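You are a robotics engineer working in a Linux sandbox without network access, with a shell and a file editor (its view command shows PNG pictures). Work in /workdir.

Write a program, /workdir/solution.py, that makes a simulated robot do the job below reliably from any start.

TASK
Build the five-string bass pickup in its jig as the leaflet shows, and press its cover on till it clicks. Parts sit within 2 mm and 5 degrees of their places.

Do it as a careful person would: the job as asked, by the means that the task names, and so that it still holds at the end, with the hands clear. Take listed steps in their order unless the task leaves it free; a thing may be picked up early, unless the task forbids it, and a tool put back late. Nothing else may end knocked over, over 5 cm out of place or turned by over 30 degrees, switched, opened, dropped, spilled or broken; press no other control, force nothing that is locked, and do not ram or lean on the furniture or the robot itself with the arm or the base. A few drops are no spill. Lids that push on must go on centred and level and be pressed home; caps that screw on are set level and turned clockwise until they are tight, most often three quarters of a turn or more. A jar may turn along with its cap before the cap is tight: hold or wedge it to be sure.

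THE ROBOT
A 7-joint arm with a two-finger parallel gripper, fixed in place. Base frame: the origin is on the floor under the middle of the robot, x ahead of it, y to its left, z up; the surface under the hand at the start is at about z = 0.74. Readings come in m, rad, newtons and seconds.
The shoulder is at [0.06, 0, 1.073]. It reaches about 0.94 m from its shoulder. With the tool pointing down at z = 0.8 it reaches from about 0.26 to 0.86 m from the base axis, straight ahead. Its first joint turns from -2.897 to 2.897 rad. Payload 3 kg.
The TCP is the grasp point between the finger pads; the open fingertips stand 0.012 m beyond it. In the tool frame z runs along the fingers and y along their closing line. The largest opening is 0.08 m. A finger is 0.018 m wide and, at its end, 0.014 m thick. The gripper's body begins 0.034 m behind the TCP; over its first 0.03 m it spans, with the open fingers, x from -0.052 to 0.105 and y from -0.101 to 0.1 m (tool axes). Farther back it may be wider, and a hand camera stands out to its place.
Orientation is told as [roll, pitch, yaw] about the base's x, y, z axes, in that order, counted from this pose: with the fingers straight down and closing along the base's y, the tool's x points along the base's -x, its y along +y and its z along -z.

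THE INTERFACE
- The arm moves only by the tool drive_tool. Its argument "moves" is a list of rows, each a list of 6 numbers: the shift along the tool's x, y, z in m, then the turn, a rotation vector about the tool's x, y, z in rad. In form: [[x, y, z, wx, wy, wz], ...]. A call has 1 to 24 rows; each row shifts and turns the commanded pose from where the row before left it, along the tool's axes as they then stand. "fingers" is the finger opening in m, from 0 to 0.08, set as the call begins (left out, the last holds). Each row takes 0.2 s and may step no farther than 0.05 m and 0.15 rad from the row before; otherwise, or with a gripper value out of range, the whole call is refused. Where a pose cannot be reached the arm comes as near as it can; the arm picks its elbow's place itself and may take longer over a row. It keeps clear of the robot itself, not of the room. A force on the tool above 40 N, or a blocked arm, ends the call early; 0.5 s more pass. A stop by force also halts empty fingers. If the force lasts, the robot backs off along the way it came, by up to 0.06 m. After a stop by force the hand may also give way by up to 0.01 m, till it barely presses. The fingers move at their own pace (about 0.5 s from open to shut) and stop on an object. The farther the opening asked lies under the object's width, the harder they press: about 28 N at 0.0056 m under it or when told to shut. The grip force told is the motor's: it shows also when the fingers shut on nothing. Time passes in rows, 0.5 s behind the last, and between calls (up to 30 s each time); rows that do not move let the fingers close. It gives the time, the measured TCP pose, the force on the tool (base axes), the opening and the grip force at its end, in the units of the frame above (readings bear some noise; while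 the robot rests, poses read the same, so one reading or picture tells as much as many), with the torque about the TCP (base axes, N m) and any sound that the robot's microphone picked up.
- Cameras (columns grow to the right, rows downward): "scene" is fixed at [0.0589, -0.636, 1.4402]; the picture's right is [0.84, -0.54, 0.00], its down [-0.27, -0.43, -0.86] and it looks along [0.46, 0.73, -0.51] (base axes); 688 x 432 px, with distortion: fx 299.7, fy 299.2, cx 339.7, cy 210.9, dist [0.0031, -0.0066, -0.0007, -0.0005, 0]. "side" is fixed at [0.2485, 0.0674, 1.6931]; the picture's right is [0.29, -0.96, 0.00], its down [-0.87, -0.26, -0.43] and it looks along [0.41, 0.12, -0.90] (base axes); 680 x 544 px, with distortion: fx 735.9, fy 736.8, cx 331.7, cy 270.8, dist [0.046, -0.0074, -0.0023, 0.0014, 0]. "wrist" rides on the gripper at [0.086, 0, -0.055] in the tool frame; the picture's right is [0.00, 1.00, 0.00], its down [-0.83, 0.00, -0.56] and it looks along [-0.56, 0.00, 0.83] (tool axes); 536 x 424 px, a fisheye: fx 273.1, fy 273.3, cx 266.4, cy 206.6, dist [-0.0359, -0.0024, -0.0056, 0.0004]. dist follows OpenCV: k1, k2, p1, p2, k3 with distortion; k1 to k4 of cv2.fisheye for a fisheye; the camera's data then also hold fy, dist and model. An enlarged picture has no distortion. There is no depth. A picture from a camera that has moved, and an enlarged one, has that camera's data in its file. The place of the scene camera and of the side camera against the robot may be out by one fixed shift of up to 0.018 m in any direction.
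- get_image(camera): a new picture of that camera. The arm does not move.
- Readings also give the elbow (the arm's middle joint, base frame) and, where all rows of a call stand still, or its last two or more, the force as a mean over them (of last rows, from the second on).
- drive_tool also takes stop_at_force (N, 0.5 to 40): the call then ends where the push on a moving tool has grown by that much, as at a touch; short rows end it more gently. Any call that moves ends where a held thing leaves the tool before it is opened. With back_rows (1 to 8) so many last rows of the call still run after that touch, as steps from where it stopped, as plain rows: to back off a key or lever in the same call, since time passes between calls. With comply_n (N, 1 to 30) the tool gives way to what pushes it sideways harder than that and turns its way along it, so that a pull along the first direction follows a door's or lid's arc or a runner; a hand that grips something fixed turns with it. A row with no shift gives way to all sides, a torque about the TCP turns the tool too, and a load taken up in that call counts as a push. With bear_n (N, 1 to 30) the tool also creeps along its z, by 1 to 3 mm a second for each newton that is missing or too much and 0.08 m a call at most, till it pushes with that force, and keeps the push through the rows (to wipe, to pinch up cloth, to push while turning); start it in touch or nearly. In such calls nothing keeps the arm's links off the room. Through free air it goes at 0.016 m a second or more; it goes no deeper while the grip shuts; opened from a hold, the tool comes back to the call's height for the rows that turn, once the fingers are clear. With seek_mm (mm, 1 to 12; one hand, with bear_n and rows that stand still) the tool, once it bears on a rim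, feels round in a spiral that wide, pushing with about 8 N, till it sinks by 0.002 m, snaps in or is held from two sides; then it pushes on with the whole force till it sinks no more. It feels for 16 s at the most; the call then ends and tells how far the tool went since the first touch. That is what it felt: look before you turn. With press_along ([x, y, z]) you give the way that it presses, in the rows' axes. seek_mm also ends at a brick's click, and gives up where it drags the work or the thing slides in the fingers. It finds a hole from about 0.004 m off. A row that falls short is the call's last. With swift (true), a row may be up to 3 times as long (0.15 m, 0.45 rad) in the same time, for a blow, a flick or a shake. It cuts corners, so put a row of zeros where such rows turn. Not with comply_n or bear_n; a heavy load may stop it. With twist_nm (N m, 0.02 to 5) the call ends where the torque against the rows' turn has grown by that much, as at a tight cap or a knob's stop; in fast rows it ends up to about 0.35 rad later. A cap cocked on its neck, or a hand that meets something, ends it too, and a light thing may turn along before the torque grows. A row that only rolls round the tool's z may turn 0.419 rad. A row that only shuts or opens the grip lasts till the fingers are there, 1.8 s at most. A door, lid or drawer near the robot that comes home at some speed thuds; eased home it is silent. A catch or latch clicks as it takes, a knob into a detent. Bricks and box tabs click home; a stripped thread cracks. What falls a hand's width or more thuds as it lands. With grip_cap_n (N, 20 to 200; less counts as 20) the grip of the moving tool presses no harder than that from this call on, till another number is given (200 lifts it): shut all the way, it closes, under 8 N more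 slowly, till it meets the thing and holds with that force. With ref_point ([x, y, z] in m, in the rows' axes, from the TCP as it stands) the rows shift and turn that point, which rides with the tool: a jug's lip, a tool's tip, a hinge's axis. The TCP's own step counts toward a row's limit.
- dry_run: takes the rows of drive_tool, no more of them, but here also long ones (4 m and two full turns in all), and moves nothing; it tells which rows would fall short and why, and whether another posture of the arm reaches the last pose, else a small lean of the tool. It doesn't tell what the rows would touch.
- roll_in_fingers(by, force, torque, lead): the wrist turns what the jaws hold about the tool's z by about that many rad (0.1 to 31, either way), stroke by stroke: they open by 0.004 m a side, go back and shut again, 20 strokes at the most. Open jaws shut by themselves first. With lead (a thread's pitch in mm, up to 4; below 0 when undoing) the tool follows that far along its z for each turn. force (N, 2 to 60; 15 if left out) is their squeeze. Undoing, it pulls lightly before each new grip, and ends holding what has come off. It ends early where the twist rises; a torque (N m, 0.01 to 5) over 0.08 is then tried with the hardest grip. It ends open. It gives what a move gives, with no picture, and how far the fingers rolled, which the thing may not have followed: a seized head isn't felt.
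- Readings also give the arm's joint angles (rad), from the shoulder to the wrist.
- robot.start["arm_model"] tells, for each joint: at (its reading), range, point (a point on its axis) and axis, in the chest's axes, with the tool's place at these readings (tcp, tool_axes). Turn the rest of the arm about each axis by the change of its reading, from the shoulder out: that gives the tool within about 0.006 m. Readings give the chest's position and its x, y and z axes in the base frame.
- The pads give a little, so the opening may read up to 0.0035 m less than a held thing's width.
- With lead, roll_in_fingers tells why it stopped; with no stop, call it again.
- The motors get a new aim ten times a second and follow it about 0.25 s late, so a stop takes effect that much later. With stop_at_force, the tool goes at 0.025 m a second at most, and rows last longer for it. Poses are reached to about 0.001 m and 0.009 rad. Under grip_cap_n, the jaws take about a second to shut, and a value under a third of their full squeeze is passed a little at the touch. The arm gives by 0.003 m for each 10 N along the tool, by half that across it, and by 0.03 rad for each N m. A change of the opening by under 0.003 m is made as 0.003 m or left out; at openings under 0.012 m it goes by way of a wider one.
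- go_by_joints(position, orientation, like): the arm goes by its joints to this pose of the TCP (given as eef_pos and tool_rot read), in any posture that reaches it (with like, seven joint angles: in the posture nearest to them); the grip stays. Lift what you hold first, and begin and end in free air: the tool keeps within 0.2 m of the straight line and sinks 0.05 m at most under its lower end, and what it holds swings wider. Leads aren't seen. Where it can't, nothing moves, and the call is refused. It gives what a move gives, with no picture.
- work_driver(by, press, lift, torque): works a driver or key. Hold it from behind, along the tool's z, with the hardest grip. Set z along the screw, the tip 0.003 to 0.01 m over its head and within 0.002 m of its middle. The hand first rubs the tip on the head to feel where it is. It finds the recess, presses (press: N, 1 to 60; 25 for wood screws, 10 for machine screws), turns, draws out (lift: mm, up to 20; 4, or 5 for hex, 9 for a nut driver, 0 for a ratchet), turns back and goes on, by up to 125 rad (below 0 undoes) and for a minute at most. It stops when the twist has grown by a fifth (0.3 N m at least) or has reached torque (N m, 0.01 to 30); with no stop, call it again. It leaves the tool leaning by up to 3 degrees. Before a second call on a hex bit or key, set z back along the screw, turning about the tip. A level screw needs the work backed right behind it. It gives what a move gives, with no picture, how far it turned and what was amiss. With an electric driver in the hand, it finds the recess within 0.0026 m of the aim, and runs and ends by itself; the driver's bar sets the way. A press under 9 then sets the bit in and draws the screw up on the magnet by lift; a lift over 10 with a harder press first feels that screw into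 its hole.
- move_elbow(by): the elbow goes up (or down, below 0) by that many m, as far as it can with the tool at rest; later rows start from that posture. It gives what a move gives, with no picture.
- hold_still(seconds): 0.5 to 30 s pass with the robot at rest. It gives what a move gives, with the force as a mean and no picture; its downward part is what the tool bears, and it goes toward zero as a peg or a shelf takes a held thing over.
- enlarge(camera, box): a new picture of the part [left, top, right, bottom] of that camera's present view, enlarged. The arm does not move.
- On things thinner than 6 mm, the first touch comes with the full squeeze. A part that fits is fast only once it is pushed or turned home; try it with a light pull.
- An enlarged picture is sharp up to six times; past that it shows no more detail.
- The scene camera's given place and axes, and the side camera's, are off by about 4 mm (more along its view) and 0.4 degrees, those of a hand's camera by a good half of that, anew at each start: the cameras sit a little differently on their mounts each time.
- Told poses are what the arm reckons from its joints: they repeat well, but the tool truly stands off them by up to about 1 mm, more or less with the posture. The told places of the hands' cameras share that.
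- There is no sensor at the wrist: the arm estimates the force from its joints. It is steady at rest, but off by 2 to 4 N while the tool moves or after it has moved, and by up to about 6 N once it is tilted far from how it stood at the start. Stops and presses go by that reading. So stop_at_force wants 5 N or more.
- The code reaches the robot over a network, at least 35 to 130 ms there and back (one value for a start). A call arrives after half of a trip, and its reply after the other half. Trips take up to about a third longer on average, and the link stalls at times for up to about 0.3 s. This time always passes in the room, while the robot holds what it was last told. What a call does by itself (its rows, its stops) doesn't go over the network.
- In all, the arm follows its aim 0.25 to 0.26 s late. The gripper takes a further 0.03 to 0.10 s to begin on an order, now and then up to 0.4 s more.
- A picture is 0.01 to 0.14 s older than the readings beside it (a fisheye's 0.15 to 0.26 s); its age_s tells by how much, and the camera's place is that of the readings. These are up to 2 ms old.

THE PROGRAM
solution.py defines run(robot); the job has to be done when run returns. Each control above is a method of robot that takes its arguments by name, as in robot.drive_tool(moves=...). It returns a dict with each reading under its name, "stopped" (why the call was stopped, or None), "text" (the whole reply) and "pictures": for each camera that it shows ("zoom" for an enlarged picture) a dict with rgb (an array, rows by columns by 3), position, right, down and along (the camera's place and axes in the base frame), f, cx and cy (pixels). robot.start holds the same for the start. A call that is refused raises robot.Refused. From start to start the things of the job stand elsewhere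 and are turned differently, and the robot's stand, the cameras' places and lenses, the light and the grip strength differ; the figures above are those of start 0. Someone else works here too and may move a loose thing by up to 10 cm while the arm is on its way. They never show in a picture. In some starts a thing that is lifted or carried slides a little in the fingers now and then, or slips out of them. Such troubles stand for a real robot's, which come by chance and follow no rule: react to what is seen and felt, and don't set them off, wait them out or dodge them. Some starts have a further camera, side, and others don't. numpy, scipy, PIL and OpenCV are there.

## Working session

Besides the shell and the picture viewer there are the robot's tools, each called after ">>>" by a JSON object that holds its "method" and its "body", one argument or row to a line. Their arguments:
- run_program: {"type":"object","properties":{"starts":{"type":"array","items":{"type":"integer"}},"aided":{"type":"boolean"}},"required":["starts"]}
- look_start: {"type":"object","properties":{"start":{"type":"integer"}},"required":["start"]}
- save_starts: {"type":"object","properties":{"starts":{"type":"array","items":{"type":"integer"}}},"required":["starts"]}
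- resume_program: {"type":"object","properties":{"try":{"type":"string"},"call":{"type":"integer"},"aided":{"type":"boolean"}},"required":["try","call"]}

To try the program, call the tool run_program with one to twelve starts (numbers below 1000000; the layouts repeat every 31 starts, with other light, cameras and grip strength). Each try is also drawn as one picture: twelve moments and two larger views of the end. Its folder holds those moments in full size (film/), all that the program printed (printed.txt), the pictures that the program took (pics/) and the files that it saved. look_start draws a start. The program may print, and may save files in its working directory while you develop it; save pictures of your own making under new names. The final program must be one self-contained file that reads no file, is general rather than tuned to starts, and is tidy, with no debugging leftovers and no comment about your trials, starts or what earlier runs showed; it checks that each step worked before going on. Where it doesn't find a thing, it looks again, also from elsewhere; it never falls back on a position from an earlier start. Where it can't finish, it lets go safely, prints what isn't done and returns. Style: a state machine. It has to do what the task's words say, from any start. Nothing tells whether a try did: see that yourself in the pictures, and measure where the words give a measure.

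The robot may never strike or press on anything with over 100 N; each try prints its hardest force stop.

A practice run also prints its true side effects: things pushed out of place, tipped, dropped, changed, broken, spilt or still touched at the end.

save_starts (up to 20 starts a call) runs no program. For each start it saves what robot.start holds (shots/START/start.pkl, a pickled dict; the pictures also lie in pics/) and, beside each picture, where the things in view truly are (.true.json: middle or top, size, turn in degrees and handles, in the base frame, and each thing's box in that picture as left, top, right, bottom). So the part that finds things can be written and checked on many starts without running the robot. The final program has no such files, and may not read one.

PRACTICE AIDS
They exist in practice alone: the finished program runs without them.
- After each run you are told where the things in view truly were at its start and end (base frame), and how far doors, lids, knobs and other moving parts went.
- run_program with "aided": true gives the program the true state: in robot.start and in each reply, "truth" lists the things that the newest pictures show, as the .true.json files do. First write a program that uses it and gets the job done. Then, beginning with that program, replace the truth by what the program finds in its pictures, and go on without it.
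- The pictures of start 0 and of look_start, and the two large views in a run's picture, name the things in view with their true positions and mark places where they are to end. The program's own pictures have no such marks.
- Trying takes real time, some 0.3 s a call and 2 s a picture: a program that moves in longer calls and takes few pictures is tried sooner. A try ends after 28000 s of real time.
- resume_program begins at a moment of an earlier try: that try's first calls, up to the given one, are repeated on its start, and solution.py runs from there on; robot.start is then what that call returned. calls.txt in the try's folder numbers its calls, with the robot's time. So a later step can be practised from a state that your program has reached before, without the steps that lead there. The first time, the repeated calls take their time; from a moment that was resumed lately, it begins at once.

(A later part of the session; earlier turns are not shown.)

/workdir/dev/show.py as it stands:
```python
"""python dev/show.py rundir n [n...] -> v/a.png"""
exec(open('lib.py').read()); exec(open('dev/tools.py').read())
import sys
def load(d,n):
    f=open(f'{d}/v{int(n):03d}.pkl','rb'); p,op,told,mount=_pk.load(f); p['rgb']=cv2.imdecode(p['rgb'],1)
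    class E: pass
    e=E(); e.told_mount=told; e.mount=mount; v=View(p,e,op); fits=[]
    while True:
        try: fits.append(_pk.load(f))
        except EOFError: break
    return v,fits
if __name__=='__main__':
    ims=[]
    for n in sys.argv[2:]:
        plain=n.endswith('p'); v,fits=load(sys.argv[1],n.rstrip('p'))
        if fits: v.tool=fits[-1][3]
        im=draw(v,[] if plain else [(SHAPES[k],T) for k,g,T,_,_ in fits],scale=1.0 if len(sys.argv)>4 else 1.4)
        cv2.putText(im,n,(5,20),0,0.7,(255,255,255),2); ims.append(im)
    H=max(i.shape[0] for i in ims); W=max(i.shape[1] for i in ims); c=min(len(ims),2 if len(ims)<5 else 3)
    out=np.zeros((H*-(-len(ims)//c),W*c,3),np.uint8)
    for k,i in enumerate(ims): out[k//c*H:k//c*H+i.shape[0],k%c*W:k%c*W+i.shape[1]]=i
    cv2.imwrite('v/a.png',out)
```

>>> {"method": "run_program", "body": {
  "starts": [189,190,191,192,193,194,196,197,199,201,203,204]
}}

```text
start 189: the program ran to its end; ended at 998 s after 586 calls; force stops 0; side effects: none; picture: runs/026_start189/film.png
truly, at the start (base frame, m): brass baseplate middle [0.241, 0.569, 0.756], turned -64.0 degrees; bar magnet middle [0.528, 0.268, 0.743], turned 164.0 degrees; pickup coil middle [0.668, 0.346, 0.746], turned -88.0 degrees; bar magnet middle [0.741, 0.421, 0.743], turned -141.0 degrees; pickup coil middle [0.595, 0.485, 0.746], turned -139.0 degrees; steel pole middle [0.543, 0.53, 0.748], turned 21.0 degrees; steel pole middle [0.451, 0.242, 0.748], turned 70.0 degrees; steel pole middle [0.701, 0.281, 0.748], turned -67.0 degrees; steel pole middle [0.68, 0.431, 0.748], turned 159.0 degrees; steel pole middle [0.767, 0.274, 0.748], turned -36.0 degrees; steel pole middle [0.591, 0.206, 0.748], turned -166.0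 degrees; steel pole middle [0.358, 0.28, 0.748], turned 108.0 degrees; steel pole middle [0.457, 0.506, 0.748], turned -160.0 degrees; steel pole middle [0.453, 0.334, 0.748], turned -153.0 degrees; steel pole middle [0.43, 0.468, 0.748], turned 115.0 degrees; pickup cover middle [0.624, 0.083, 0.75], turned -48.0 degrees
truly, at the end (base frame, m): brass baseplate middle [0.522, 0.395, 0.77], turned -45.0 degrees; bar magnet middle [0.53, 0.403, 0.767], turned 135.0 degrees; pickup coil middle [0.514, 0.387, 0.776], turned -45.0 degrees; bar magnet middle [0.514, 0.387, 0.767], turned -45.0 degrees; pickup coil middle [0.531, 0.403, 0.776], turned -45.0 degrees; steel pole middle [0.543, 0.391, 0.778], turned 35.0 degrees; steel pole middle [0.489, 0.411, 0.778], turned 83.0 degrees; steel pole middle [0.527, 0.375, 0.778], turned -53.0 degrees; steel pole middle [0.555, 0.379, 0.778], turned -171.0 degrees; steel pole middle [0.539, 0.362, 0.778], turned -6.0 degrees; steel pole middle [0.514, 0.387, 0.778], turned -136.0 degrees; steel pole middle [0.502, 0.399, 0.778], turned 96.0 degrees; steel pole middle [0.531, 0.403, 0.778], turned -129.0 degrees; steel pole middle [0.506, 0.428, 0.778], turned -146.0 degrees; steel pole middle [0.519, 0.415, 0.778], turned 130.0 degrees; pickup cover middle [0.522, 0.395, 0.774], turned -45.0 degrees
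press(magnet) press(magnet) T[check c179] a magnet does not sit in its place
press(cover) calls 587 clock 998 clicks 1
The pickup is built and its cover is pressed home.

start 190: the program did not end by itself; ended at 58 s after 46 calls; force stops 0; side effects: none; picture: runs/026_start190/film.png
truly, at the start (base frame, m): brass baseplate middle [0.365, 0.426, 0.758], turned 22.0 degrees; bar magnet middle [0.718, 0.455, 0.743], turned -156.0 degrees; pickup coil middle [0.587, 0.44, 0.746], turned -165.0 degrees; bar magnet middle [0.779, 0.405, 0.743], turned -44.0 degrees; pickup coil middle [0.489, 0.61, 0.746], turned 27.0 degrees; steel pole middle [0.683, 0.033, 0.748], turned -35.0 degrees; steel pole middle [0.451, 0.249, 0.748], turned 65.0 degrees; steel pole middle [0.481, 0.308, 0.748], turned -118.0 degrees; steel pole middle [0.509, 0.281, 0.748], turned 119.0 degrees; steel pole middle [0.715, 0.392, 0.748], turned -90.0 degrees; steel pole middle [0.54, 0.264, 0.748], turned -180.0 degrees; steel pole middle [0.551, 0.219, 0.748], turned 74.0 degrees; steel pole middle [0.579, 0.13, 0.748], turned 23.0 degrees; steel pole middle [0.623, 0.143, 0.748], turned 152.0 degrees; steel pole middle [0.583, 0.206, 0.748], turned 39.0 degrees; pickup cover middle [0.781, 0.263, 0.75], turned 133.0 degrees
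truly, at the end (base frame, m): brass baseplate middle [0.365, 0.426, 0.758], turned 22.0 degrees; bar magnet middle [0.718, 0.455, 0.743], turned -156.0 degrees; pickup coil middle [0.587, 0.44, 0.746], turned -165.0 degrees; bar magnet middle [0.779, 0.405, 0.743], turned -44.0 degrees; pickup coil middle [0.489, 0.61, 0.746], turned 27.0 degrees; steel pole middle [0.683, 0.033, 0.748], turned -35.0 degrees; steel pole middle [0.451, 0.249, 0.748], turned 65.0 degrees; steel pole middle [0.481, 0.308, 0.748], turned -118.0 degrees; steel pole middle [0.509, 0.281, 0.748], turned 119.0 degrees; steel pole middle [0.715, 0.392, 0.748], turned -90.0 degrees; steel pole middle [0.54, 0.264, 0.748], turned -180.0 degrees; steel pole middle [0.551, 0.219, 0.748], turned 74.0 degrees; steel pole middle [0.579, 0.13, 0.748], turned 23.0 degrees; steel pole middle [0.623, 0.143, 0.748], turned 152.0 degrees; steel pole middle [0.583, 0.206, 0.748], turned 39.0 degrees; pickup cover middle [0.781, 0.263, 0.75], turned 133.0 degrees

start 191: the program ran to its end; ended at 906 s after 536 calls; force stops 0; side effects: none; picture: runs/026_start191/film.png
truly, at the start (base frame, m): brass baseplate middle [0.467, 0.254, 0.748], turned 75.0 degrees; bar magnet middle [0.416, 0.367, 0.755], turned 78.0 degrees; pickup coil middle [0.53, 0.526, 0.755], turned -1.0 degrees; bar magnet middle [0.313, 0.342, 0.743], turned 90.0 degrees; pickup coil middle [0.756, 0.332, 0.746], turned 73.0 degrees; steel pole middle [0.862, 0.032, 0.748], turned 111.0 degrees; steel pole middle [0.639, 0.367, 0.748], turned -44.0 degrees; steel pole middle [0.723, -0.059, 0.748], turned 159.0 degrees; steel pole middle [0.667, 0.126, 0.748], turned -10.0 degrees; steel pole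 middle [0.626, 0.116, 0.748], turned -29.0 degrees; steel pole middle [0.578, 0.036, 0.748], turned -177.0 degrees; steel pole middle [0.679, 0.355, 0.748], turned 54.0 degrees; steel pole middle [0.579, 0.192, 0.748], turned 124.0 degrees; steel pole middle [0.736, 0.253, 0.748], turned -39.0 degrees; steel pole middle [0.75, 0.217, 0.748], turned -152.0 degrees; pickup cover middle [0.854, 0.198, 0.75], turned -21.0 degrees
truly, at the end (base frame, m): brass baseplate middle [0.629, 0.288, 0.77], turned 135.0 degrees; bar magnet middle [0.637, 0.297, 0.767], turned 135.0 degrees; pickup coil middle [0.621, 0.28, 0.776], turned -45.0 degrees; bar magnet middle [0.62, 0.28, 0.767], turned 135.0 degrees; pickup coil middle [0.637, 0.297, 0.776], turned 135.0 degrees; steel pole middle [0.633, 0.268, 0.778], turned 171.0 degrees; steel pole middle [0.612, 0.322, 0.778], turned -14.0 degrees; steel pole middle [0.645, 0.256, 0.778], turned -155.0 degrees; steel pole middle [0.596, 0.306, 0.778], turned -10.0 degrees; steel pole middle [0.608, 0.293, 0.778], turned -11.0 degrees; steel pole middle [0.621, 0.281, 0.778], turned -146.0 degrees; steel pole middle [0.625, 0.31, 0.778], turned 99.0 degrees; steel pole middle [0.637, 0.297, 0.778], turned 169.0 degrees; steel pole middle [0.649, 0.285, 0.778], turned 6.0 degrees; steel pole middle [0.662, 0.272, 0.778], turned -106.0 degrees; pickup cover middle [0.629, 0.288, 0.774], turned 135.0 degrees
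T[pick c265] the pole has been moved
press(cover) calls 537 clock 906 clicks 1
The pickup is built and its cover is pressed home.

start 192: the program ran to its end; ended at 1009 s after 589 calls; force stops 0; side effects: none; picture: runs/026_start192/film.png
truly, at the start (base frame, m): brass baseplate middle [0.638, 0.479, 0.758], turned 106.0 degrees; bar magnet middle [0.569, 0.24, 0.743], turned -60.0 degrees; pickup coil middle [0.707, 0.242, 0.746], turned 90.0 degrees; bar magnet middle [0.581, 0.324, 0.743], turned -7.0 degrees; pickup coil middle [0.758, 0.262, 0.746], turned 93.0 degrees; steel pole middle [0.534, 0.147, 0.748], turned 31.0 degrees; steel pole middle [0.441, 0.123, 0.748], turned -142.0 degrees; steel pole middle [0.457, 0.061, 0.748], turned -35.0 degrees; steel pole middle [0.508, 0.184, 0.748], turned -129.0 degrees; steel pole middle [0.481, -0.002, 0.748], turned 83.0 degrees; steel pole middle [0.712, 0.079, 0.748], turned 158.0 degrees; steel pole middle [0.825, 0.232, 0.748], turned -156.0 degrees; steel pole middle [0.411, 0.123, 0.748], turned -137.0 degrees; steel pole middle [0.801, 0.183, 0.748], turned -60.0 degrees; steel pole middle [0.721, 0.114, 0.748], turned -83.0 degrees; pickup cover middle [0.846, -0.038, 0.75], turned 29.0 degrees
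truly, at the end (base frame, m): brass baseplate middle [0.648, 0.21, 0.77], turned 90.0 degrees; bar magnet middle [0.66, 0.21, 0.767], turned -90.0 degrees; pickup coil middle [0.637, 0.21, 0.776], turned 90.0 degrees; bar magnet middle [0.637, 0.211, 0.767], turned 90.0 degrees; pickup coil middle [0.66, 0.21, 0.776], turned 90.0 degrees; steel pole middle [0.66, 0.228, 0.778], turned 30.0 degrees; steel pole middle [0.637, 0.228, 0.778], turned -143.0 degrees; steel pole middle [0.636, 0.21, 0.778], turned -55.0 degrees; steel pole middle [0.66, 0.211, 0.778], turned -116.0 degrees; steel pole middle [0.637, 0.175, 0.778], turned 83.0 degrees; steel pole middle [0.66, 0.193, 0.778], turned 170.0 degrees; steel pole middle [0.637, 0.245, 0.778], turned -143.0 degrees; steel pole middle [0.637, 0.193, 0.778], turned -148.0 degrees; steel pole middle [0.66, 0.176, 0.778], turned -46.0 degrees; steel pole middle [0.66, 0.246, 0.778], turned -83.0 degrees; pickup cover middle [0.648, 0.21, 0.774], turned 90.0 degrees
T[insert c135] stopped in row 1: the held thing left the tool; the commanded pose is 
drag(coil) press(cover) calls 590 clock 1009 clicks 1
The pickup is built and its cover is pressed home.

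start 193: the program ran to its end; ended at 3096 s after 1750 calls; force stops 2, the hardest at 40 N; side effects: none; picture: runs/026_start193/film.png
truly, at the start (base frame, m): brass baseplate middle [0.484, -0.217, 0.748], turned 129.0 degrees; bar magnet middle [0.47, -0.058, 0.743], turned 107.0 degrees; pickup coil middle [0.771, -0.091, 0.75], turned 157.0 degrees; bar magnet middle [0.599, -0.013, 0.758], turned -51.0 degrees; pickup coil middle [0.787, 0.013, 0.758], turned 74.0 degrees; steel pole middle [0.761, -0.216, 0.748], turned 159.0 degrees; steel pole middle [0.706, -0.524, 0.748], turned 35.0 degrees; steel pole middle [0.477, -0.579, 0.748], turned 100.0 degrees; steel pole middle [0.676, -0.321, 0.748], turned 96.0 degrees; steel pole middle [0.451, -0.412, 0.748], turned 152.0 degrees; steel pole middle [0.792, -0.476, 0.748], turned -113.0 degrees; steel pole middle [0.733, -0.246, 0.748], turned -143.0 degrees; steel pole middle [0.707, -0.197, 0.748], turned -147.0 degrees; steel pole middle [0.695, -0.163, 0.748], turned -140.0 degrees; steel pole middle [0.515, -0.346, 0.748], turned 159.0 degrees; pickup cover middle [0.734, -0.355, 0.75], turned -85.0 degrees
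truly, at the end (base frame, m): brass baseplate middle [0.598, -0.24, 0.77], turned -90.0 degrees; bar magnet middle [0.609, -0.24, 0.767], turned 90.0 degrees; pickup coil middle [0.61, -0.24, 0.776], turned -90.0 degrees; bar magnet middle [0.587, -0.24, 0.767], turned -90.0 degrees; pickup coil middle [0.587, -0.24, 0.776], turned 90.0 degrees; steel pole middle [0.761, -0.216, 0.748], turned 159.0 degrees; steel pole middle [0.706, -0.524, 0.748], turned 35.0 degrees; steel pole middle [0.477, -0.579, 0.748], turned 100.0 degrees; steel pole middle [0.676, -0.321, 0.748], turned 96.0 degrees; steel pole middle [0.451, -0.412, 0.748], turned 152.0 degrees; steel pole middle [0.792, -0.476, 0.748], turned -113.0 degrees; steel pole middle [0.733, -0.246, 0.748], turned -143.0 degrees; steel pole middle [0.707, -0.197, 0.748], turned -147.0 degrees; steel pole middle [0.695, -0.163, 0.748], turned -140.0 degrees; steel pole middle [0.515, -0.346, 0.748], turned 159.0 degrees; pickup cover middle [0.734, -0.355, 0.75], turned -85.0 degrees
T[check c216] a coil does not sit in its place
drag(coil) drag(coil) drag(coil) drag(coil) T[drag c460] stopped in row 13: the force on the tool passed its limit at 40 N (the
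drag(coil) drag(coil) T[examine c599] the coil is not where it was seen
drag(coil) drag(coil) drag(coil) drag(coil) drag(coil) drag(coil) drag(coil) drag(coil) drag(coil) drag(coil) drag(coil) drag(coil) drag(coil) drag(coil) drag(coil) drag(coil) T[drag c1431] stopped in row 13: the force on the tool passed its limit at 40 N (the
drag(coil) drag(coil) drag(coil) drag(coil) T[examine c1668] the coil is not where it was seen
drag(coil) calls 1751 clock 3096 clicks 0
Not done. Not fitted: 1 x coil, 10 x pole, 1 x cover
Last trouble: the coil is not where it was seen

start 194: the program did not end by itself; ended at 59 s after 46 calls; force stops 0; side effects: none; picture: runs/026_start194/film.png
truly, at the start (base frame, m): brass baseplate middle [0.336, 0.521, 0.763], turned 121.0 degrees; bar magnet middle [0.5, 0.53, 0.743], turned 103.0 degrees; pickup coil middle [0.298, 0.426, 0.746], turned -55.0 degrees; bar magnet middle [0.372, 0.716, 0.751], turned 77.0 degrees; pickup coil middle [0.509, 0.67, 0.754], turned 148.0 degrees; steel pole middle [0.591, 0.436, 0.748], turned -27.0 degrees; steel pole middle [0.731, 0.443, 0.748], turned 146.0 degrees; steel pole middle [0.365, 0.292, 0.748], turned 30.0 degrees; steel pole middle [0.61, 0.378, 0.748], turned 82.0 degrees; steel pole middle [0.505, 0.595, 0.748], turned 12.0 degrees; steel pole middle [0.565, 0.403, 0.748], turned 31.0 degrees; steel pole middle [0.614, 0.512, 0.748], turned 146.0 degrees; steel pole middle [0.434, 0.58, 0.748], turned 164.0 degrees; steel pole middle [0.422, 0.401, 0.748], turned -102.0 degrees; steel pole middle [0.675, 0.204, 0.748], turned 134.0 degrees; pickup cover middle [0.692, 0.375, 0.75], turned -129.0 degrees
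truly, at the end (base frame, m): brass baseplate middle [0.336, 0.521, 0.763], turned 121.0 degrees; bar magnet middle [0.5, 0.53, 0.743], turned 103.0 degrees; pickup coil middle [0.298, 0.426, 0.746], turned -55.0 degrees; bar magnet middle [0.372, 0.716, 0.751], turned 77.0 degrees; pickup coil middle [0.509, 0.67, 0.754], turned 148.0 degrees; steel pole middle [0.591, 0.436, 0.748], turned -27.0 degrees; steel pole middle [0.731, 0.443, 0.748], turned 146.0 degrees; steel pole middle [0.365, 0.292, 0.748], turned 30.0 degrees; steel pole middle [0.61, 0.378, 0.748], turned 82.0 degrees; steel pole middle [0.505, 0.595, 0.748], turned 12.0 degrees; steel pole middle [0.565, 0.403, 0.748], turned 31.0 degrees; steel pole middle [0.614, 0.512, 0.748], turned 146.0 degrees; steel pole middle [0.434, 0.58, 0.748], turned 164.0 degrees; steel pole middle [0.422, 0.401, 0.748], turned -102.0 degrees; steel pole middle [0.675, 0.204, 0.748], turned 134.0 degrees; pickup cover middle [0.692, 0.375, 0.75], turned -129.0 degrees

start 196: the program ran to its end; ended at 894 s after 518 calls; force stops 0; side effects: none; picture: runs/026_start196/film.png
truly, at the start (base frame, m): brass baseplate middle [-0.016, 0.595, 0.751], turned 112.0 degrees; bar magnet middle [0.274, 0.454, 0.743], turned 130.0 degrees; pickup coil middle [0.042, 0.71, 0.761], turned -36.0 degrees; bar magnet middle [0.396, 0.76, 0.743], turned -120.0 degrees; pickup coil middle [0.073, 0.783, 0.761], turned -4.0 degrees; steel pole middle [0.214, 0.433, 0.748], turned -118.0 degrees; steel pole middle [0.595, 0.589, 0.748], turned -32.0 degrees; steel pole middle [0.457, 0.755, 0.748], turned 178.0 degrees; steel pole middle [0.286, 0.521, 0.748], turned -73.0 degrees; steel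 pole middle [0.207, 0.52, 0.748], turned 81.0 degrees; steel pole middle [0.47, 0.436, 0.748], turned 136.0 degrees; steel pole middle [0.515, 0.637, 0.748], turned 43.0 degrees; steel pole middle [0.597, 0.671, 0.748], turned 2.0 degrees; steel pole middle [0.387, 0.674, 0.748], turned 17.0 degrees; steel pole middle [0.473, 0.646, 0.748], turned 158.0 degrees; pickup cover middle [0.251, 0.741, 0.75], turned -86.0 degrees
truly, at the end (base frame, m): brass baseplate middle [0.291, 0.598, 0.77], turned -180.0 degrees; bar magnet middle [0.291, 0.61, 0.767], turned -180.0 degrees; pickup coil middle [0.291, 0.61, 0.776], turned 0.0 degrees; bar magnet middle [0.29, 0.587, 0.767], turned 0.0 degrees; pickup coil middle [0.291, 0.587, 0.776], turned 0.0 degrees; steel pole middle [0.308, 0.61, 0.778], turned -73.0 degrees; steel pole middle [0.308, 0.587, 0.778], turned -3.0 degrees; steel pole middle [0.273, 0.587, 0.778], turned -121.0 degrees; steel pole middle [0.256, 0.61, 0.778], turned -55.0 degrees; steel pole middle [0.273, 0.61, 0.778], turned 112.0 degrees; steel pole middle [0.29, 0.587, 0.778], turned 92.0 degrees; steel pole middle [0.255, 0.587, 0.778], turned 44.0 degrees; steel pole middle [0.326, 0.587, 0.778], turned 77.0 degrees; steel pole middle [0.29, 0.61, 0.778], turned 62.0 degrees; steel pole middle [0.325, 0.61, 0.778], turned -141.0 degrees; pickup cover middle [0.291, 0.598, 0.774], turned 0.0 degrees
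press(pole) press(cover) calls 519 clock 894 clicks 1
The pickup is built and its cover is pressed home.

start 197: the program crashed; ended at 345 s after 194 calls; force stops 0; side effects: bar magnet is still touched; picture: runs/026_start197/film.png
truly, at the start (base frame, m): brass baseplate middle [0.325, 0.438, 0.748], turned 99.0 degrees; bar magnet middle [0.505, 0.433, 0.753], turned 175.0 degrees; pickup coil middle [0.532, 0.536, 0.76], turned -62.0 degrees; bar magnet middle [0.384, 0.573, 0.743], turned -14.0 degrees; pickup coil middle [0.622, 0.503, 0.746], turned 45.0 degrees; steel pole middle [0.56, 0.252, 0.748], turned -3.0 degrees; steel pole middle [0.492, 0.339, 0.748], turned 67.0 degrees; steel pole middle [0.701, 0.308, 0.748], turned -40.0 degrees; steel pole middle [0.459, 0.264, 0.748], turned -128.0 degrees; steel pole middle [0.495, 0.179, 0.748], turned 135.0 degrees; steel pole middle [0.605, 0.106, 0.748], turned 141.0 degrees; steel pole middle [0.575, 0.442, 0.748], turned -67.0 degrees; steel pole middle [0.525, 0.261, 0.748], turned -34.0 degrees; steel pole middle [0.56, 0.121, 0.748], turned -74.0 degrees; steel pole middle [0.857, 0.293, 0.748], turned 128.0 degrees; pickup cover middle [0.781, 0.244, 0.75], turned -44.0 degrees
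truly, at the end (base frame, m): brass baseplate middle [0.558, 0.359, 0.77], turned 135.0 degrees; bar magnet middle [0.566, 0.368, 0.767], turned 135.0 degrees; pickup coil middle [0.532, 0.536, 0.76], turned -62.0 degrees; bar magnet middle [0.383, 0.573, 0.759], turned -14.0 degrees; pickup coil middle [0.622, 0.503, 0.746], turned 45.0 degrees; steel pole middle [0.56, 0.252, 0.748], turned -3.0 degrees; steel pole middle [0.492, 0.339, 0.748], turned 67.0 degrees; steel pole middle [0.701, 0.308, 0.748], turned -40.0 degrees; steel pole middle [0.459, 0.264, 0.748], turned -128.0 degrees; steel pole middle [0.495, 0.179, 0.748], turned 135.0 degrees; steel pole middle [0.605, 0.106, 0.748], turned 141.0 degrees; steel pole middle [0.575, 0.442, 0.748], turned -67.0 degrees; steel pole middle [0.525, 0.261, 0.748], turned -34.0 degrees; steel pole middle [0.56, 0.121, 0.748], turned -74.0 degrees; steel pole middle [0.857, 0.293, 0.748], turned 128.0 degrees; pickup cover middle [0.781, 0.244, 0.75], turned -44.0 degrees
T[pick c61] stopped in row 3: the held thing left the tool; the commanded pose is 
EXC insert AttributeError("'NoneType' object has no attribute 'goal'")
Traceback (most recent call last):
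  File "solution.py", line 1780, in run
    state = getattr(job, state.name.lower())()
  File "solution.py", line 1830, in g
    try: r=f(self)
           ~^^^^^^
  File "solution.py", line 1589, in insert
    self.go(over(placing.goal, 10) @ inverse(self.held))
                 ^^^^^^^^^^^^
AttributeError: 'NoneType' object has no attribute 'goal'

start 199: the program did not end by itself; ended at 62 s after 48 calls; force stops 0; side effects: none; picture: runs/026_start199/film.png
truly, at the start (base frame, m): brass baseplate middle [0.175, 0.725, 0.748], turned -120.0 degrees; bar magnet middle [0.242, 0.624, 0.757], turned -114.0 degrees; pickup coil middle [0.424, 0.722, 0.746], turned -136.0 degrees; bar magnet middle [0.453, 0.539, 0.754], turned 164.0 degrees; pickup coil middle [0.159, 0.59, 0.746], turned 110.0 degrees; steel pole middle [0.267, 0.416, 0.748], turned -31.0 degrees; steel pole middle [0.572, 0.401, 0.748], turned 82.0 degrees; steel pole middle [0.238, 0.436, 0.748], turned -111.0 degrees; steel pole middle [0.526, 0.49, 0.748], turned 42.0 degrees; steel pole middle [0.407, 0.325, 0.748], turned 104.0 degrees; steel pole middle [0.631, 0.445, 0.748], turned 52.0 degrees; steel pole middle [0.276, 0.354, 0.748], turned -38.0 degrees; steel pole middle [0.255, 0.522, 0.748], turned -138.0 degrees; steel pole middle [0.356, 0.636, 0.748], turned 100.0 degrees; steel pole middle [0.386, 0.397, 0.748], turned -8.0 degrees; pickup cover middle [0.527, 0.619, 0.75], turned -51.0 degrees
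truly, at the end (base frame, m): brass baseplate middle [0.175, 0.725, 0.748], turned -120.0 degrees; bar magnet middle [0.242, 0.624, 0.757], turned -114.0 degrees; pickup coil middle [0.424, 0.722, 0.746], turned -136.0 degrees; bar magnet middle [0.453, 0.539, 0.754], turned 164.0 degrees; pickup coil middle [0.159, 0.59, 0.746], turned 110.0 degrees; steel pole middle [0.267, 0.416, 0.748], turned -31.0 degrees; steel pole middle [0.572, 0.401, 0.748], turned 82.0 degrees; steel pole middle [0.238, 0.436, 0.748], turned -111.0 degrees; steel pole middle [0.526, 0.49, 0.748], turned 42.0 degrees; steel pole middle [0.407, 0.325, 0.748], turned 104.0 degrees; steel pole middle [0.631, 0.445, 0.748], turned 52.0 degrees; steel pole middle [0.276, 0.354, 0.748], turned -38.0 degrees; steel pole middle [0.255, 0.522, 0.748], turned -138.0 degrees; steel pole middle [0.356, 0.636, 0.748], turned 100.0 degrees; steel pole middle [0.386, 0.397, 0.748], turned -8.0 degrees; pickup cover middle [0.527, 0.619, 0.75], turned -51.0 degrees

start 201: the program ran to its end; ended at 1015 s after 633 calls; force stops 0; side effects: none; picture: runs/026_start201/film.png
truly, at the start (base frame, m): brass baseplate middle [0.155, 0.624, 0.751], turned -12.0 degrees; bar magnet middle [0.599, 0.491, 0.743], turned -147.0 degrees; pickup coil middle [0.289, 0.458, 0.746], turned 123.0 degrees; bar magnet middle [0.509, 0.625, 0.743], turned 51.0 degrees; pickup coil middle [0.3, 0.755, 0.749], turned 96.0 degrees; steel pole middle [0.412, 0.28, 0.748], turned -12.0 degrees; steel pole middle [0.373, 0.358, 0.748], turned 96.0 degrees; steel pole middle [0.481, 0.328, 0.748], turned -142.0 degrees; steel pole middle [0.429, 0.622, 0.748], turned -170.0 degrees;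 steel pole middle [0.386, 0.425, 0.748], turned 82.0 degrees; steel pole middle [0.46, 0.356, 0.748], turned 128.0 degrees; steel pole middle [0.316, 0.544, 0.748], turned 131.0 degrees; steel pole middle [0.517, 0.522, 0.748], turned 38.0 degrees; steel pole middle [0.353, 0.313, 0.748], turned -136.0 degrees; steel pole middle [0.416, 0.391, 0.748], turned 44.0 degrees; pickup cover middle [0.739, 0.352, 0.75], turned 79.0 degrees
truly, at the end (base frame, m): brass baseplate middle [0.452, 0.465, 0.77], turned -45.0 degrees; bar magnet middle [0.46, 0.474, 0.767], turned -45.0 degrees; pickup coil middle [0.46, 0.473, 0.776], turned 135.0 degrees; bar magnet middle [0.444, 0.458, 0.767], turned 135.0 degrees; pickup coil middle [0.444, 0.457, 0.776], turned 135.0 degrees; steel pole middle [0.469, 0.432, 0.778], turned -11.0 degrees; steel pole middle [0.485, 0.449, 0.778], turned 111.0 degrees; steel pole middle [0.419, 0.482, 0.778], turned -97.0 degrees; steel pole middle [0.444, 0.457, 0.778], turned 173.0 degrees; steel pole middle [0.435, 0.498, 0.778], turned 96.0 degrees; steel pole middle [0.473, 0.461, 0.778], turned 143.0 degrees; steel pole middle [0.431, 0.469, 0.778], turned 119.0 degrees; steel pole middle [0.46, 0.473, 0.778], turned 52.0 degrees; steel pole middle [0.456, 0.445, 0.778], turned -136.0 degrees; steel pole middle [0.448, 0.486, 0.778], turned 56.0 degrees; pickup cover middle [0.452, 0.465, 0.774], turned 135.0 degrees
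set_down(magnet) set_down(coil) press(cover) calls 634 clock 1015 clicks 1
The pickup is built and its cover is pressed home.

start 203: the program ran to its end; ended at 872 s after 488 calls; force stops 0; side effects: none; picture: runs/026_start203/film.png
truly, at the start (base frame, m): brass baseplate middle [0.146, 0.509, 0.756], turned -24.0 degrees; bar magnet middle [0.264, 0.755, 0.743], turned -129.0 degrees; pickup coil middle [0.05, 0.596, 0.759], turned -10.0 degrees; bar magnet middle [0.054, 0.491, 0.743], turned 68.0 degrees; pickup coil middle [0.057, 0.772, 0.757], turned 4.0 degrees; steel pole middle [0.206, 0.69, 0.748], turned 23.0 degrees; steel pole middle [0.517, 0.714, 0.748], turned -178.0 degrees; steel pole middle [0.434, 0.504, 0.748], turned -111.0 degrees; steel pole middle [0.607, 0.595, 0.748], turned -170.0 degrees; steel pole middle [0.382, 0.68, 0.748], turned -65.0 degrees; steel pole middle [0.287, 0.694, 0.748], turned -74.0 degrees; steel pole middle [0.43, 0.714, 0.748], turned -108.0 degrees; steel pole middle [0.507, 0.496, 0.748], turned 107.0 degrees; steel pole middle [0.363, 0.471, 0.748], turned 34.0 degrees; steel pole middle [0.26, 0.503, 0.748], turned 84.0 degrees; pickup cover middle [0.464, 0.655, 0.75], turned 0.0 degrees
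truly, at the end (base frame, m): brass baseplate middle [0.29, 0.598, 0.77], turned 0.0 degrees; bar magnet middle [0.29, 0.61, 0.767], turned 0.0 degrees; pickup coil middle [0.29, 0.61, 0.776], turned 0.0 degrees; bar magnet middle [0.29, 0.587, 0.767], turned -180.0 degrees; pickup coil middle [0.29, 0.587, 0.776], turned 0.0 degrees; steel pole middle [0.308, 0.611, 0.778], turned 67.0 degrees; steel pole middle [0.308, 0.587, 0.778], turned -88.0 degrees; steel pole middle [0.255, 0.587, 0.778], turned -111.0 degrees; steel pole middle [0.325, 0.587, 0.778], turned -98.0 degrees; steel pole middle [0.29, 0.61, 0.778], turned -21.0 degrees; steel pole middle [0.255, 0.61, 0.778], turned -79.0 degrees; steel pole middle [0.273, 0.587, 0.778], turned -60.0 degrees; steel pole middle [0.29, 0.587, 0.778], turned 135.0 degrees; steel pole middle [0.325, 0.611, 0.778], turned 94.0 degrees; steel pole middle [0.273, 0.61, 0.778], turned 117.0 degrees; pickup cover middle [0.29, 0.598, 0.774], turned 0.0 degrees
press(cover) calls 489 clock 872 clicks 1
The pickup is built and its cover is pressed home.

start 204: the program ran to its end; ended at 959 s after 573 calls; force stops 0; side effects: none; picture: runs/026_start204/film.png
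truly, at the start (base frame, m): brass baseplate middle [0.105, 0.626, 0.763], turned 122.0 degrees; bar magnet middle [0.125, 0.475, 0.743], turned -37.0 degrees; pickup coil middle [0.019, 0.604, 0.746], turned -90.0 degrees; bar magnet middle [0.195, 0.714, 0.743], turned 70.0 degrees; pickup coil middle [0.097, 0.713, 0.761], turned -178.0 degrees; steel pole middle [0.352, 0.675, 0.748], turned 168.0 degrees; steel pole middle [0.483, 0.636, 0.748], turned 24.0 degrees; steel pole middle [0.276, 0.457, 0.748], turned 118.0 degrees; steel pole middle [0.487, 0.733, 0.748], turned -146.0 degrees; steel pole middle [0.308, 0.435, 0.748], turned -17.0 degrees; steel pole middle [0.341, 0.714, 0.748], turned 26.0 degrees; steel pole middle [0.273, 0.679, 0.748], turned 136.0 degrees; steel pole middle [0.389, 0.503, 0.748], turned -159.0 degrees; steel pole middle [0.255, 0.486, 0.748], turned 90.0 degrees; steel pole middle [0.489, 0.701, 0.748], turned 21.0 degrees; pickup cover middle [0.332, 0.776, 0.75], turned -180.0 degrees
truly, at the end (base frame, m): brass baseplate middle [0.29, 0.598, 0.77], turned 180.0 degrees; bar magnet middle [0.291, 0.587, 0.767], turned 0.0 degrees; pickup coil middle [0.291, 0.586, 0.776], turned 0.0 degrees; bar magnet middle [0.29, 0.61, 0.767], turned -180.0 degrees; pickup coil middle [0.291, 0.61, 0.776], turned -180.0 degrees; steel pole middle [0.255, 0.61, 0.778], turned -178.0 degrees; steel pole middle [0.291, 0.587, 0.778], turned 56.0 degrees; steel pole middle [0.326, 0.61, 0.778], turned 164.0 degrees; steel pole middle [0.326, 0.586, 0.778], turned -100.0 degrees; steel pole middle [0.256, 0.586, 0.778], turned -3.0 degrees; steel pole middle [0.29, 0.61, 0.778], turned 54.0 degrees; steel pole middle [0.273, 0.586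, 0.778], turned 140.0 degrees; steel pole middle [0.308, 0.61, 0.778], turned -112.0 degrees; steel pole middle [0.273, 0.61, 0.778], turned 124.0 degrees; steel pole middle [0.308, 0.587, 0.778], turned 96.0 degrees; pickup cover middle [0.29, 0.598, 0.774], turned -180.0 degrees
T[pick c219] the pole has been moved
drag(cover) press(cover) calls 574 clock 959 clicks 1
The pickup is built and its cover is pressed home.
```

```bash
cd /workdir; free -m; cat /sys/fs/cgroup/memory.max /sys/fs/cgroup/memory.events 2>/dev/null; tail -3 runs/026_start190/log.txt; tail -3 runs/026_start190/printed.txt; tail -2 runs/026_start190/calls.txt; echo; grep -n -B28 -A3 "TROUBLE a magnet" runs/026_start189/log.txt | cut -c1-170;  grep -n -A44 "TROUBLE a magnet" runs/026_start189/log.txt | grep -v "pole" | cut -c1-170
```

```text
               total        used        free      shared  buff/cache   available
Mem:            3984         353        3345          13         521        3630
Swap:              0           0           0
== locate call1 t0 
   jig [591.96 323.95 740.14] rot [  0.     0.   -44.84] mount [-1.96 -1.09  0.28] [-0.05  0.03 -0.12]
== survey call15 t20 
45 57.7 s drive_tool
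46 57.7 s enlarge

91-      fit jig v[38] [-0.01 -0.23 -0.26] [ 0.04 -0.05 -0.01] 0.72
92-      fit plate v[38] [ 0.1   0.21 -0.28] [-0.    0.    0.04] 0.66
93-      fit magnet v[39] [-1.38  0.09 -3.55] [-0.13  1.61 -0.09] 0.76
94-      fit jig v[39] [ 0.07 -0.12 -0.17] [ 0.   -0.02 -0.01] 0.77
95-      fit plate v[39] [ 0.06  0.2  -0.28] [-0.01 -0.02  0.07] 0.68
96-      centred in 4: [ 0.46  0.16 -0.33] [-0.02  0.25  0.05]
97-      feel 6 False left [-0.3   0.   -1.04] F [ 1.4 -1.5  2.5]
98-      let go at [0.47 0.08 1.39] [-0.02  0.19  0.22]
99-      fingers 16.0 -> 15.8 z 783.2 grip 0.0
100-== check call142 t253 magnet
101-      fit jig v[40] [ 0.29 -0.28  0.2 ] [ 0.23 -0.07  0.02] 0.74
102-      fit jig v[41] [ 0.21  0.03 -0.28] [ 0.01 -0.15  0.01] 0.77
103-      fit magnet v[40, 41] [ 0.09  0.05 -0.78] [-0.32 -0.01  0.24] 0.94
104-      fit magnet v[40, 41] [0.82 0.42 1.83] [1.7  3.51 0.39] 0.82
105-== press call150 t266 magnet
106-      feel 6 True left [-0.22 -0.55 -7.64] F [-0.1 -0.9  1.9]
107-== check call155 t278 magnet
108-      fit jig v[42] [ 0.31 -0.12  0.14] [ 0.29 -0.06  0.02] 0.73
109-      fit jig v[43] [ 0.33 -0.03 -0.25] [ 0.02 -0.14 -0.02] 0.78
110-      fit magnet v[42, 43] [ 0.06  0.26 -0.74] [-0.44 -0.06  0.25] 0.94
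111-      fit magnet v[42, 43] [0.79 0.73 1.92] [1.71 3.47 0.45] 0.82
112-== press call163 t290 magnet
113-      feel 6 True left [ 0.18 -0.45 -7.64] F [-1.1 -2.   0.8]
114-== check call171 t304 magnet
115-      fit jig v[44] [ 0.21 -0.17  0.02] [ 0.25 -0.06  0.03] 0.72
116-      fit jig v[45] [ 0.14 -0.07 -0.07] [ 0.03 -0.15 -0.01] 0.78
117-      fit magnet v[44, 45] [ 0.05  0.28 -0.82] [-0.27 -0.05  0.25] 0.94
118-      fit magnet v[44, 45] [0.84 0.71 1.75] [1.75 3.4  0.45] 0.85
119:   TROUBLE a magnet does not sit in its place
120-== recover call179 t316 magnet
121-      fingers 83.9 -> 79.9 z 864.3 grip 0.0
122-== survey call180 t317 magnet
119:   TROUBLE a magnet does not sit in its place
120-== recover call179 t316 magnet
121-      fingers 83.9 -> 79.9 z 864.3 grip 0.0
122-== survey call180 t317 magnet
123-    tray [322.44 518.02 747.96] 0.76 True 
124-    holder [638.92 242.32 746.76] 0.95 True 
125-    leaflet [744.45 605.35 871.35] 1.00 False toppled
126-    cover [624.01  82.62 750.96] 0.78 True 
127-    coil [596.1  485.02 746.46] 0.80 True 
128-    coil [667.76 346.44 746.46] 0.79 True 
129-    magnet [513.58 387.74 769.39] 0.92 False 
140-== choose call212 t353 magnet
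141-    PICK State.INSERT magnet [513.58 387.74 769.39] 0.1s
142-    held [15.26 -0.   18.39] rot [-0. -8.  0.] open 26
143-== examine call212 t353 magnet
144-      seen magnet v61 [ 0.26  0.48 -1.6 ] 0.96 False tilt 2.6
145-      seen magnet v62 [-0.21  0.04  0.35] 0.77 False tilt 3.6
146-== choose call220 t386 magnet
147-    PICK State.INSERT magnet [513.37 387.78 769.74] 0.1s
148-    held [16.  -0.  15.3] rot [0. 0. 0.] open 26
149-== pick call220 t386 magnet
150-      fit magnet v[63] [ 0.36  0.07 -0.42] [ 0.31 -1.42  0.06] 0.90
151-      fit magnet v[61, 62, 63] [-0.36 -0.06  0.42] [-0.51  0.8  -0.01] 0.77
152-      feel 6 False left [-0.15 -0.12 -1.12] F [ 1.5 -1.5  1.1]
153-      fingers 0.0 -> 10.8 z 784.2 grip 25.3
154-== insert call228 t399 magnet
155-      fit magnet v[64] [ 0.46  0.11 -0.95] [ 0.66  0.3  -0.05] 0.86
156-      fit jig v[64] [ 0.08  0.06 -0.17] [ 0.06 -0.07 -0.  ] 0.72
157-      fit plate v[64] [ 0.07  0.38 -0.26] [-0.    0.02  0.12] 0.69
158-      fit magnet v[65] [ 0.28  0.16 -0.69] [0.68 0.44 0.12] 0.84
159-      fit jig v[65] [ 0.22  0.02 -0.57] [ 0.03 -0.12  0.01] 0.74
160-      fit plate v[65] [ 0.08  0.39 -0.22] [-0.    0.02  0.13] 0.69
161-      centred in 1: [-0.09 -0.06  0.5 ] [0.07 0.23 0.12]
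162-      feel 6 True left [ 0.2  -0.7  -3.51] F [ 1.1 -1.9  2. ]
163-      let go at [ 0.48 -0.31  2.3 ] [0.19 0.23 0.12]
```

```bash
cd /workdir && grep -n -B22 -A45 "TROUBLE a coil" runs/026_start193/log.txt | grep -v " pole " | cut -c1-170; echo; grep -n -B16 -A18 "== press.*pole" runs/026_start196/log.txt | cut -c1-150
```

```text
141-    PICK State.INSERT coil [788.14  14.25 757.47] 0.1s
142-    held [ 0.  -0.  19.8] rot [0. 0. 0.] open 36
143-== pick call188 t333 coil
144-      fit coil v[50] [-0.8  -0.04 -0.49] [-0.06  1.19 -0.21] 0.39
145-      fit coil v[48, 49, 50] [-0.49  0.04  0.2 ] [0.01 0.17 0.15] 0.43
146-      feel 6 False left [ 0.03 -1.32 -0.54] F [-0.4  0.   1. ]
147-      fingers 0.0 -> 20.9 z 770.7 grip 30.7
148-== insert call197 t350 coil
149-      fit coil v[51] [-0.53 -0.05  1.47] [-1.25 -1.72  0.07] 0.64
150-      fit jig v[51] [0.02 0.11 0.17] [ 0.08  0.07 -0.03] 0.72
151-      fit plate v[51] [ 0.07  0.35 -0.05] [-0.    0.01  0.1 ] 0.67
152-      fit coil v[52] [-0.81 -0.01  1.6 ] [-1.06 -1.4   0.02] 0.61
153-      fit jig v[52] [-0.13  0.09  0.14] [ 0.04  0.08 -0.03] 0.73
154-      fit plate v[52] [ 0.07  0.31 -0.05] [-0.    0.01  0.14] 0.68
155-      centred in 1: [-0.11  0.1   0.01] [0.02 0.01 0.11]
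156-      feel 6 True left [-0.2   0.1  -2.92] F [0.1 0.4 4.2]
157-      let go at [-0.3  -0.11  6.61] [0.02 0.01 0.11]
158-      fingers 26.0 -> 25.8 z 794.8 grip 0.1
159-== check call208 t368 coil
160-      fit jig v[53] [ 0.02 -0.18  0.43] [0.1  0.13 0.04] 0.73
161-      fit jig v[54] [-0.28  0.03  0.11] [0.02 0.15 0.  ] 0.70
162-      fit coil v[53, 54] [ 0.18  2.47 -0.99] [9.7  0.29 0.01] 0.65
163:   TROUBLE a coil does not sit in its place
164-== recover call216 t382 coil
165-      fingers 84.0 -> 80.0 z 869.3 grip 0.1
166-== survey call217 t383 coil
167-    tray [665.16 -18.39 746.65] 0.72 True 
168-    holder [ 572.55 -430.38  745.45] 0.87 True 
169-    leaflet [ 911.67 -258.17  870.04] 1.00 False toppled
170-    cover [ 733.72 -355.71  749.65] 0.69 True 
171-    coil [ 612.23 -240.79  773.16] 0.64 False 
182-== choose call249 t419 coil
183-    EXAMINE None coil [ 612.23 -240.79  773.16] 0.2s
184-== examine call249 t419 coil
185-      seen coil v70 [-0.23 -0.34  0.  ] 0.68 False tilt 17.2
186-      seen coil v71 [-1.02  0.23  2.02] 0.58 False tilt 11.1
187-== choose call257 t448 coil
188-    DRAG None coil [ 611.21 -240.56  775.18] 1.2s
189-== drag call257 t448 coil
190-      fit coil v[72] [ 0.07  2.12 -0.  ] [ 9.1  -0.62  0.26] 0.73
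191-      fit coil v[70, 71, 72] [-0.03  0.06 -0.07] [ 0.77  0.34 -0.26] 0.65
192-      feel 6 True left [-0.88 -0.01 -4.63] F [ 1.1 -1.3  2.5]
193-== survey call266 t473 coil
194-    tray [665.13 -18.37 746.65] 0.71 True 
195-    holder [ 572.56 -430.44  745.45] 0.89 True 
196-    leaflet [ 911.65 -264.17  870.04] 1.00 False toppled
197-    cover [ 733.83 -355.64  749.65] 0.70 True 
198-    coil [ 610.83 -240.77  774.86] 0.69 False 

390-      fit pole v[96] [ 0.15 -0.03 -0.5 ] [ 0.65 -0.59 -0.  ] 0.70
391-      fit jig v[96] [-0.3  -0.18 -0.07] [-0.06 -0.05 -0.09] 0.67
392-      fit coil v[96] [ 0.02  0.32 -0.04] [-0.01  0.02  0.54] 0.53
393-      centred in 1: [-0.1  -0.26  0.48] [ 1.33  0.86 -0.29]
394-      feel 6 True left [ 0.2   0.   -4.07] F [ 1.1 -1.6  2.9]
395-      let go at [-0.47 -0.04  3.28] [ 1.33  0.86 -0.29]
396-      fingers 13.5 -> 13.2 z 798.0 grip 0.1
397-== check call456 t773 pole
398-      fit jig v[97] [-0.22 -0.27  0.45] [0.09 0.15 0.01] 0.72
399-      fit jig v[98] [-0.18 -0.01  0.16] [ 0.01 -0.01 -0.02] 0.69
400-      fit pole v[97, 98] [-0.75  0.51 -0.24] [-0.16  0.59 -0.  ] 0.49
401-      fit pole v[97, 98] [-0.15  0.13 -0.07] [-0.68 -0.95 -0.  ] 0.42
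402-      fit pole v[97, 98] [-0.66  0.38 -0.22] [-0.22 -0.48 -0.  ] 0.48
403-      fit pole v[97, 98] [-0.5   0.74 -0.58] [ 0.11 -0.26 -0.  ] 0.47
404-      fit pole v[97, 98] [-0.27  0.2  -0.56] [-0.54 -0.47 -0.  ] 0.49
405-      fit pole v[97, 98] [-0.07 -0.56 10.14] [ 2.57 -2.58 -0.  ] 0.42
406:== press call464 t786 pole
407-      feel 6 True left [-0.26 -0.64 -4.22] F [ 1.1 -1.8  1.3]
408-== check call469 t800 pole
409-      fit jig v[99] [-0.31 -0.37  0.36] [0.06 0.14 0.03] 0.72
410-      fit jig v[100] [-0.01 -0.3  -0.21] [ 0.02 -0.03 -0.01] 0.68
411-      fit pole v[99, 100] [-0.73  0.46 -0.05] [-0.44  0.69 -0.  ] 0.47
412-      fit pole v[99, 100] [-0.23  0.03 -0.05] [-1.16 -0.62 -0.  ] 0.40
413-      fit pole v[99, 100] [-0.59  0.28  0.11] [-0.5  -0.32  0.  ] 0.46
414-      fit pole v[99, 100] [-0.45  0.69 -0.67] [-0.13 -0.53 -0.  ] 0.49
415-      fit pole v[99, 100] [-0.38  0.16 -0.32] [-0.74 -0.1  -0.  ] 0.54
416-      fit pole v[99, 100] [ 0.21  0.03 -0.  ] [-0.87 -0.06 -0.  ] 0.45
417-      fit pole v[99, 100] [0.05 0.1  0.05] [-1.08 -0.01 -0.  ] 0.41
418-      fit pole v[99, 100] [-0.14  0.02 -0.07] [-0.68  0.44 -0.  ] 0.40
419-      fit pole v[99, 100] [-0.21  0.59 -0.5 ] [ 0.27  0.36 -0.  ] 0.52
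420-      fit pole v[99, 100] [ 0.02 -0.05 -0.37] [-0.67  0.05 -0.  ] 0.53
421-== choose call477 t811 pole
422-    PICK State.INSERT cover [251.17 741.44 750.36] 0.1s
423-    held [ 0.  0. 19.] rot [0. 0. 0.] open 65
424-== examine call477 t811 cover
```

```bash
cd /workdir && python dev/show.py runs/026_start193 50 52 53 54 70 71; grep "== choose" -A1 runs/026_start193/log.txt | grep -v "^--" | grep -v "== choose" | cut -c1-60 | tr '\n' ';' | cut -c1-2500
```

```text
    PICK State.INSERT plate [ 483.78 -217.12  747.15] 0.2s;    PICK State.INSERT plate [ 483.73 -217.26  747.15] 0.2s;    PICK State.INSERT magnet [469.9  -58.13 742.15] 0.1s;    PICK State.INSERT magnet [470.13 -57.84 742.15] 0.1s;    PICK State.INSERT magnet [599.32 -13.47 756.83] 0.2s;    PICK State.INSERT magnet [599.39 -13.3  757.21] 0.2s;    PICK State.INSERT coil [771.67 -93.   745.15] 0.1s;    PICK State.INSERT coil [770.55 -92.23 748.28] 0.1s;    PICK State.INSERT coil [789.51  10.7  756.73] 0.1s;    PICK State.INSERT coil [788.14  14.25 757.47] 0.1s;    EXAMINE None coil [ 612.23 -240.79  773.16] 0.2s;    DRAG None coil [ 611.21 -240.56  775.18] 1.2s;    EXAMINE None coil [ 610.83 -240.77  774.86] 0.1s;    DRAG None coil [ 610.57 -240.77  774.86] 1.0s;    PICK State.INSERT coil [ 586.08 -241.    781.11] 0.1s;    DRAG None coil [ 586.74 -240.6   775.95] 1.5s;    EXAMINE None coil [ 609.62 -240.71  773.68] 0.2s;    DRAG None coil [ 609.19 -240.85  775.21] 1.2s;    PICK State.INSERT coil [ 585.14 -241.    781.65] 0.1s;    DRAG None coil [ 586.65 -240.51  775.24] 1.6s;    EXAMINE None coil [ 610.79 -239.85  775.6 ] 0.1s;    DRAG None coil [ 610.28 -240.31  775.42] 1.1s;    EXAMINE None coil [ 609.8  -239.79  773.35] 0.2s;    DRAG None coil [ 609.35 -240.21  775.35] 1.2s;    PICK State.INSERT coil [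 581.09 -239.64  795.29] 0.2s;    EXAMINE None coil [ 610.25 -239.63  775.32] 0.1s;    DRAG None coil [ 610.19 -239.53  775.21] 1.1s;    EXAMINE None coil [ 609.99 -239.37  775.17] 0.2s;    DRAG None coil [ 609.49 -239.71  775.06] 1.2s;    EXAMINE None coil [ 611.   -240.05  776.39] 0.2s;    DRAG None coil [ 610.6  -239.88  775.65] 1.0s;    EXAMINE None coil [ 611.18 -239.91  776.41] 0.2s;    DRAG None coil [ 611.22 -240.05  775.88] 1.1s;    EXAMINE None coil [ 610.93 -239.98  777.26] 0.2s;    DRAG None coil [ 609.55 -239.92  776.94] 1.3s;    EXAMINE None coil [ 611.17 -239.77  776.76] 0.2s;    DRAG None coil [ 611.1  -239.83  775.38] 0.6s;    EXAMINE None coil [ 609.57 -239.45  773.93] 0.2s;    DRAG None coil [ 609.22 -239.33  774.98] 1.3s;    EXAMINE None coil [ 610.57 -239.58  775.53] 0.2s;    DRAG None coil [ 610.23 -239.82  775.05] 1.3s;    EXAMINE None coil [ 610.12 -239.69  773.93] 0.2s;    DRAG None coil [ 609.75 -239.66  775.79] 1.2s;    EXAMINE None coil [ 611.51 -239.37  775.75] 0.2s;    DRAG None coil [ 611.04 -239.78  775.51] 1.2s;    PICK State.INSERT coil [ 586.54 -240.75  781.39] 0.2s;    DRAG None coil [ 587.14 -240.34  777.17] 1.6s;    EXA
```

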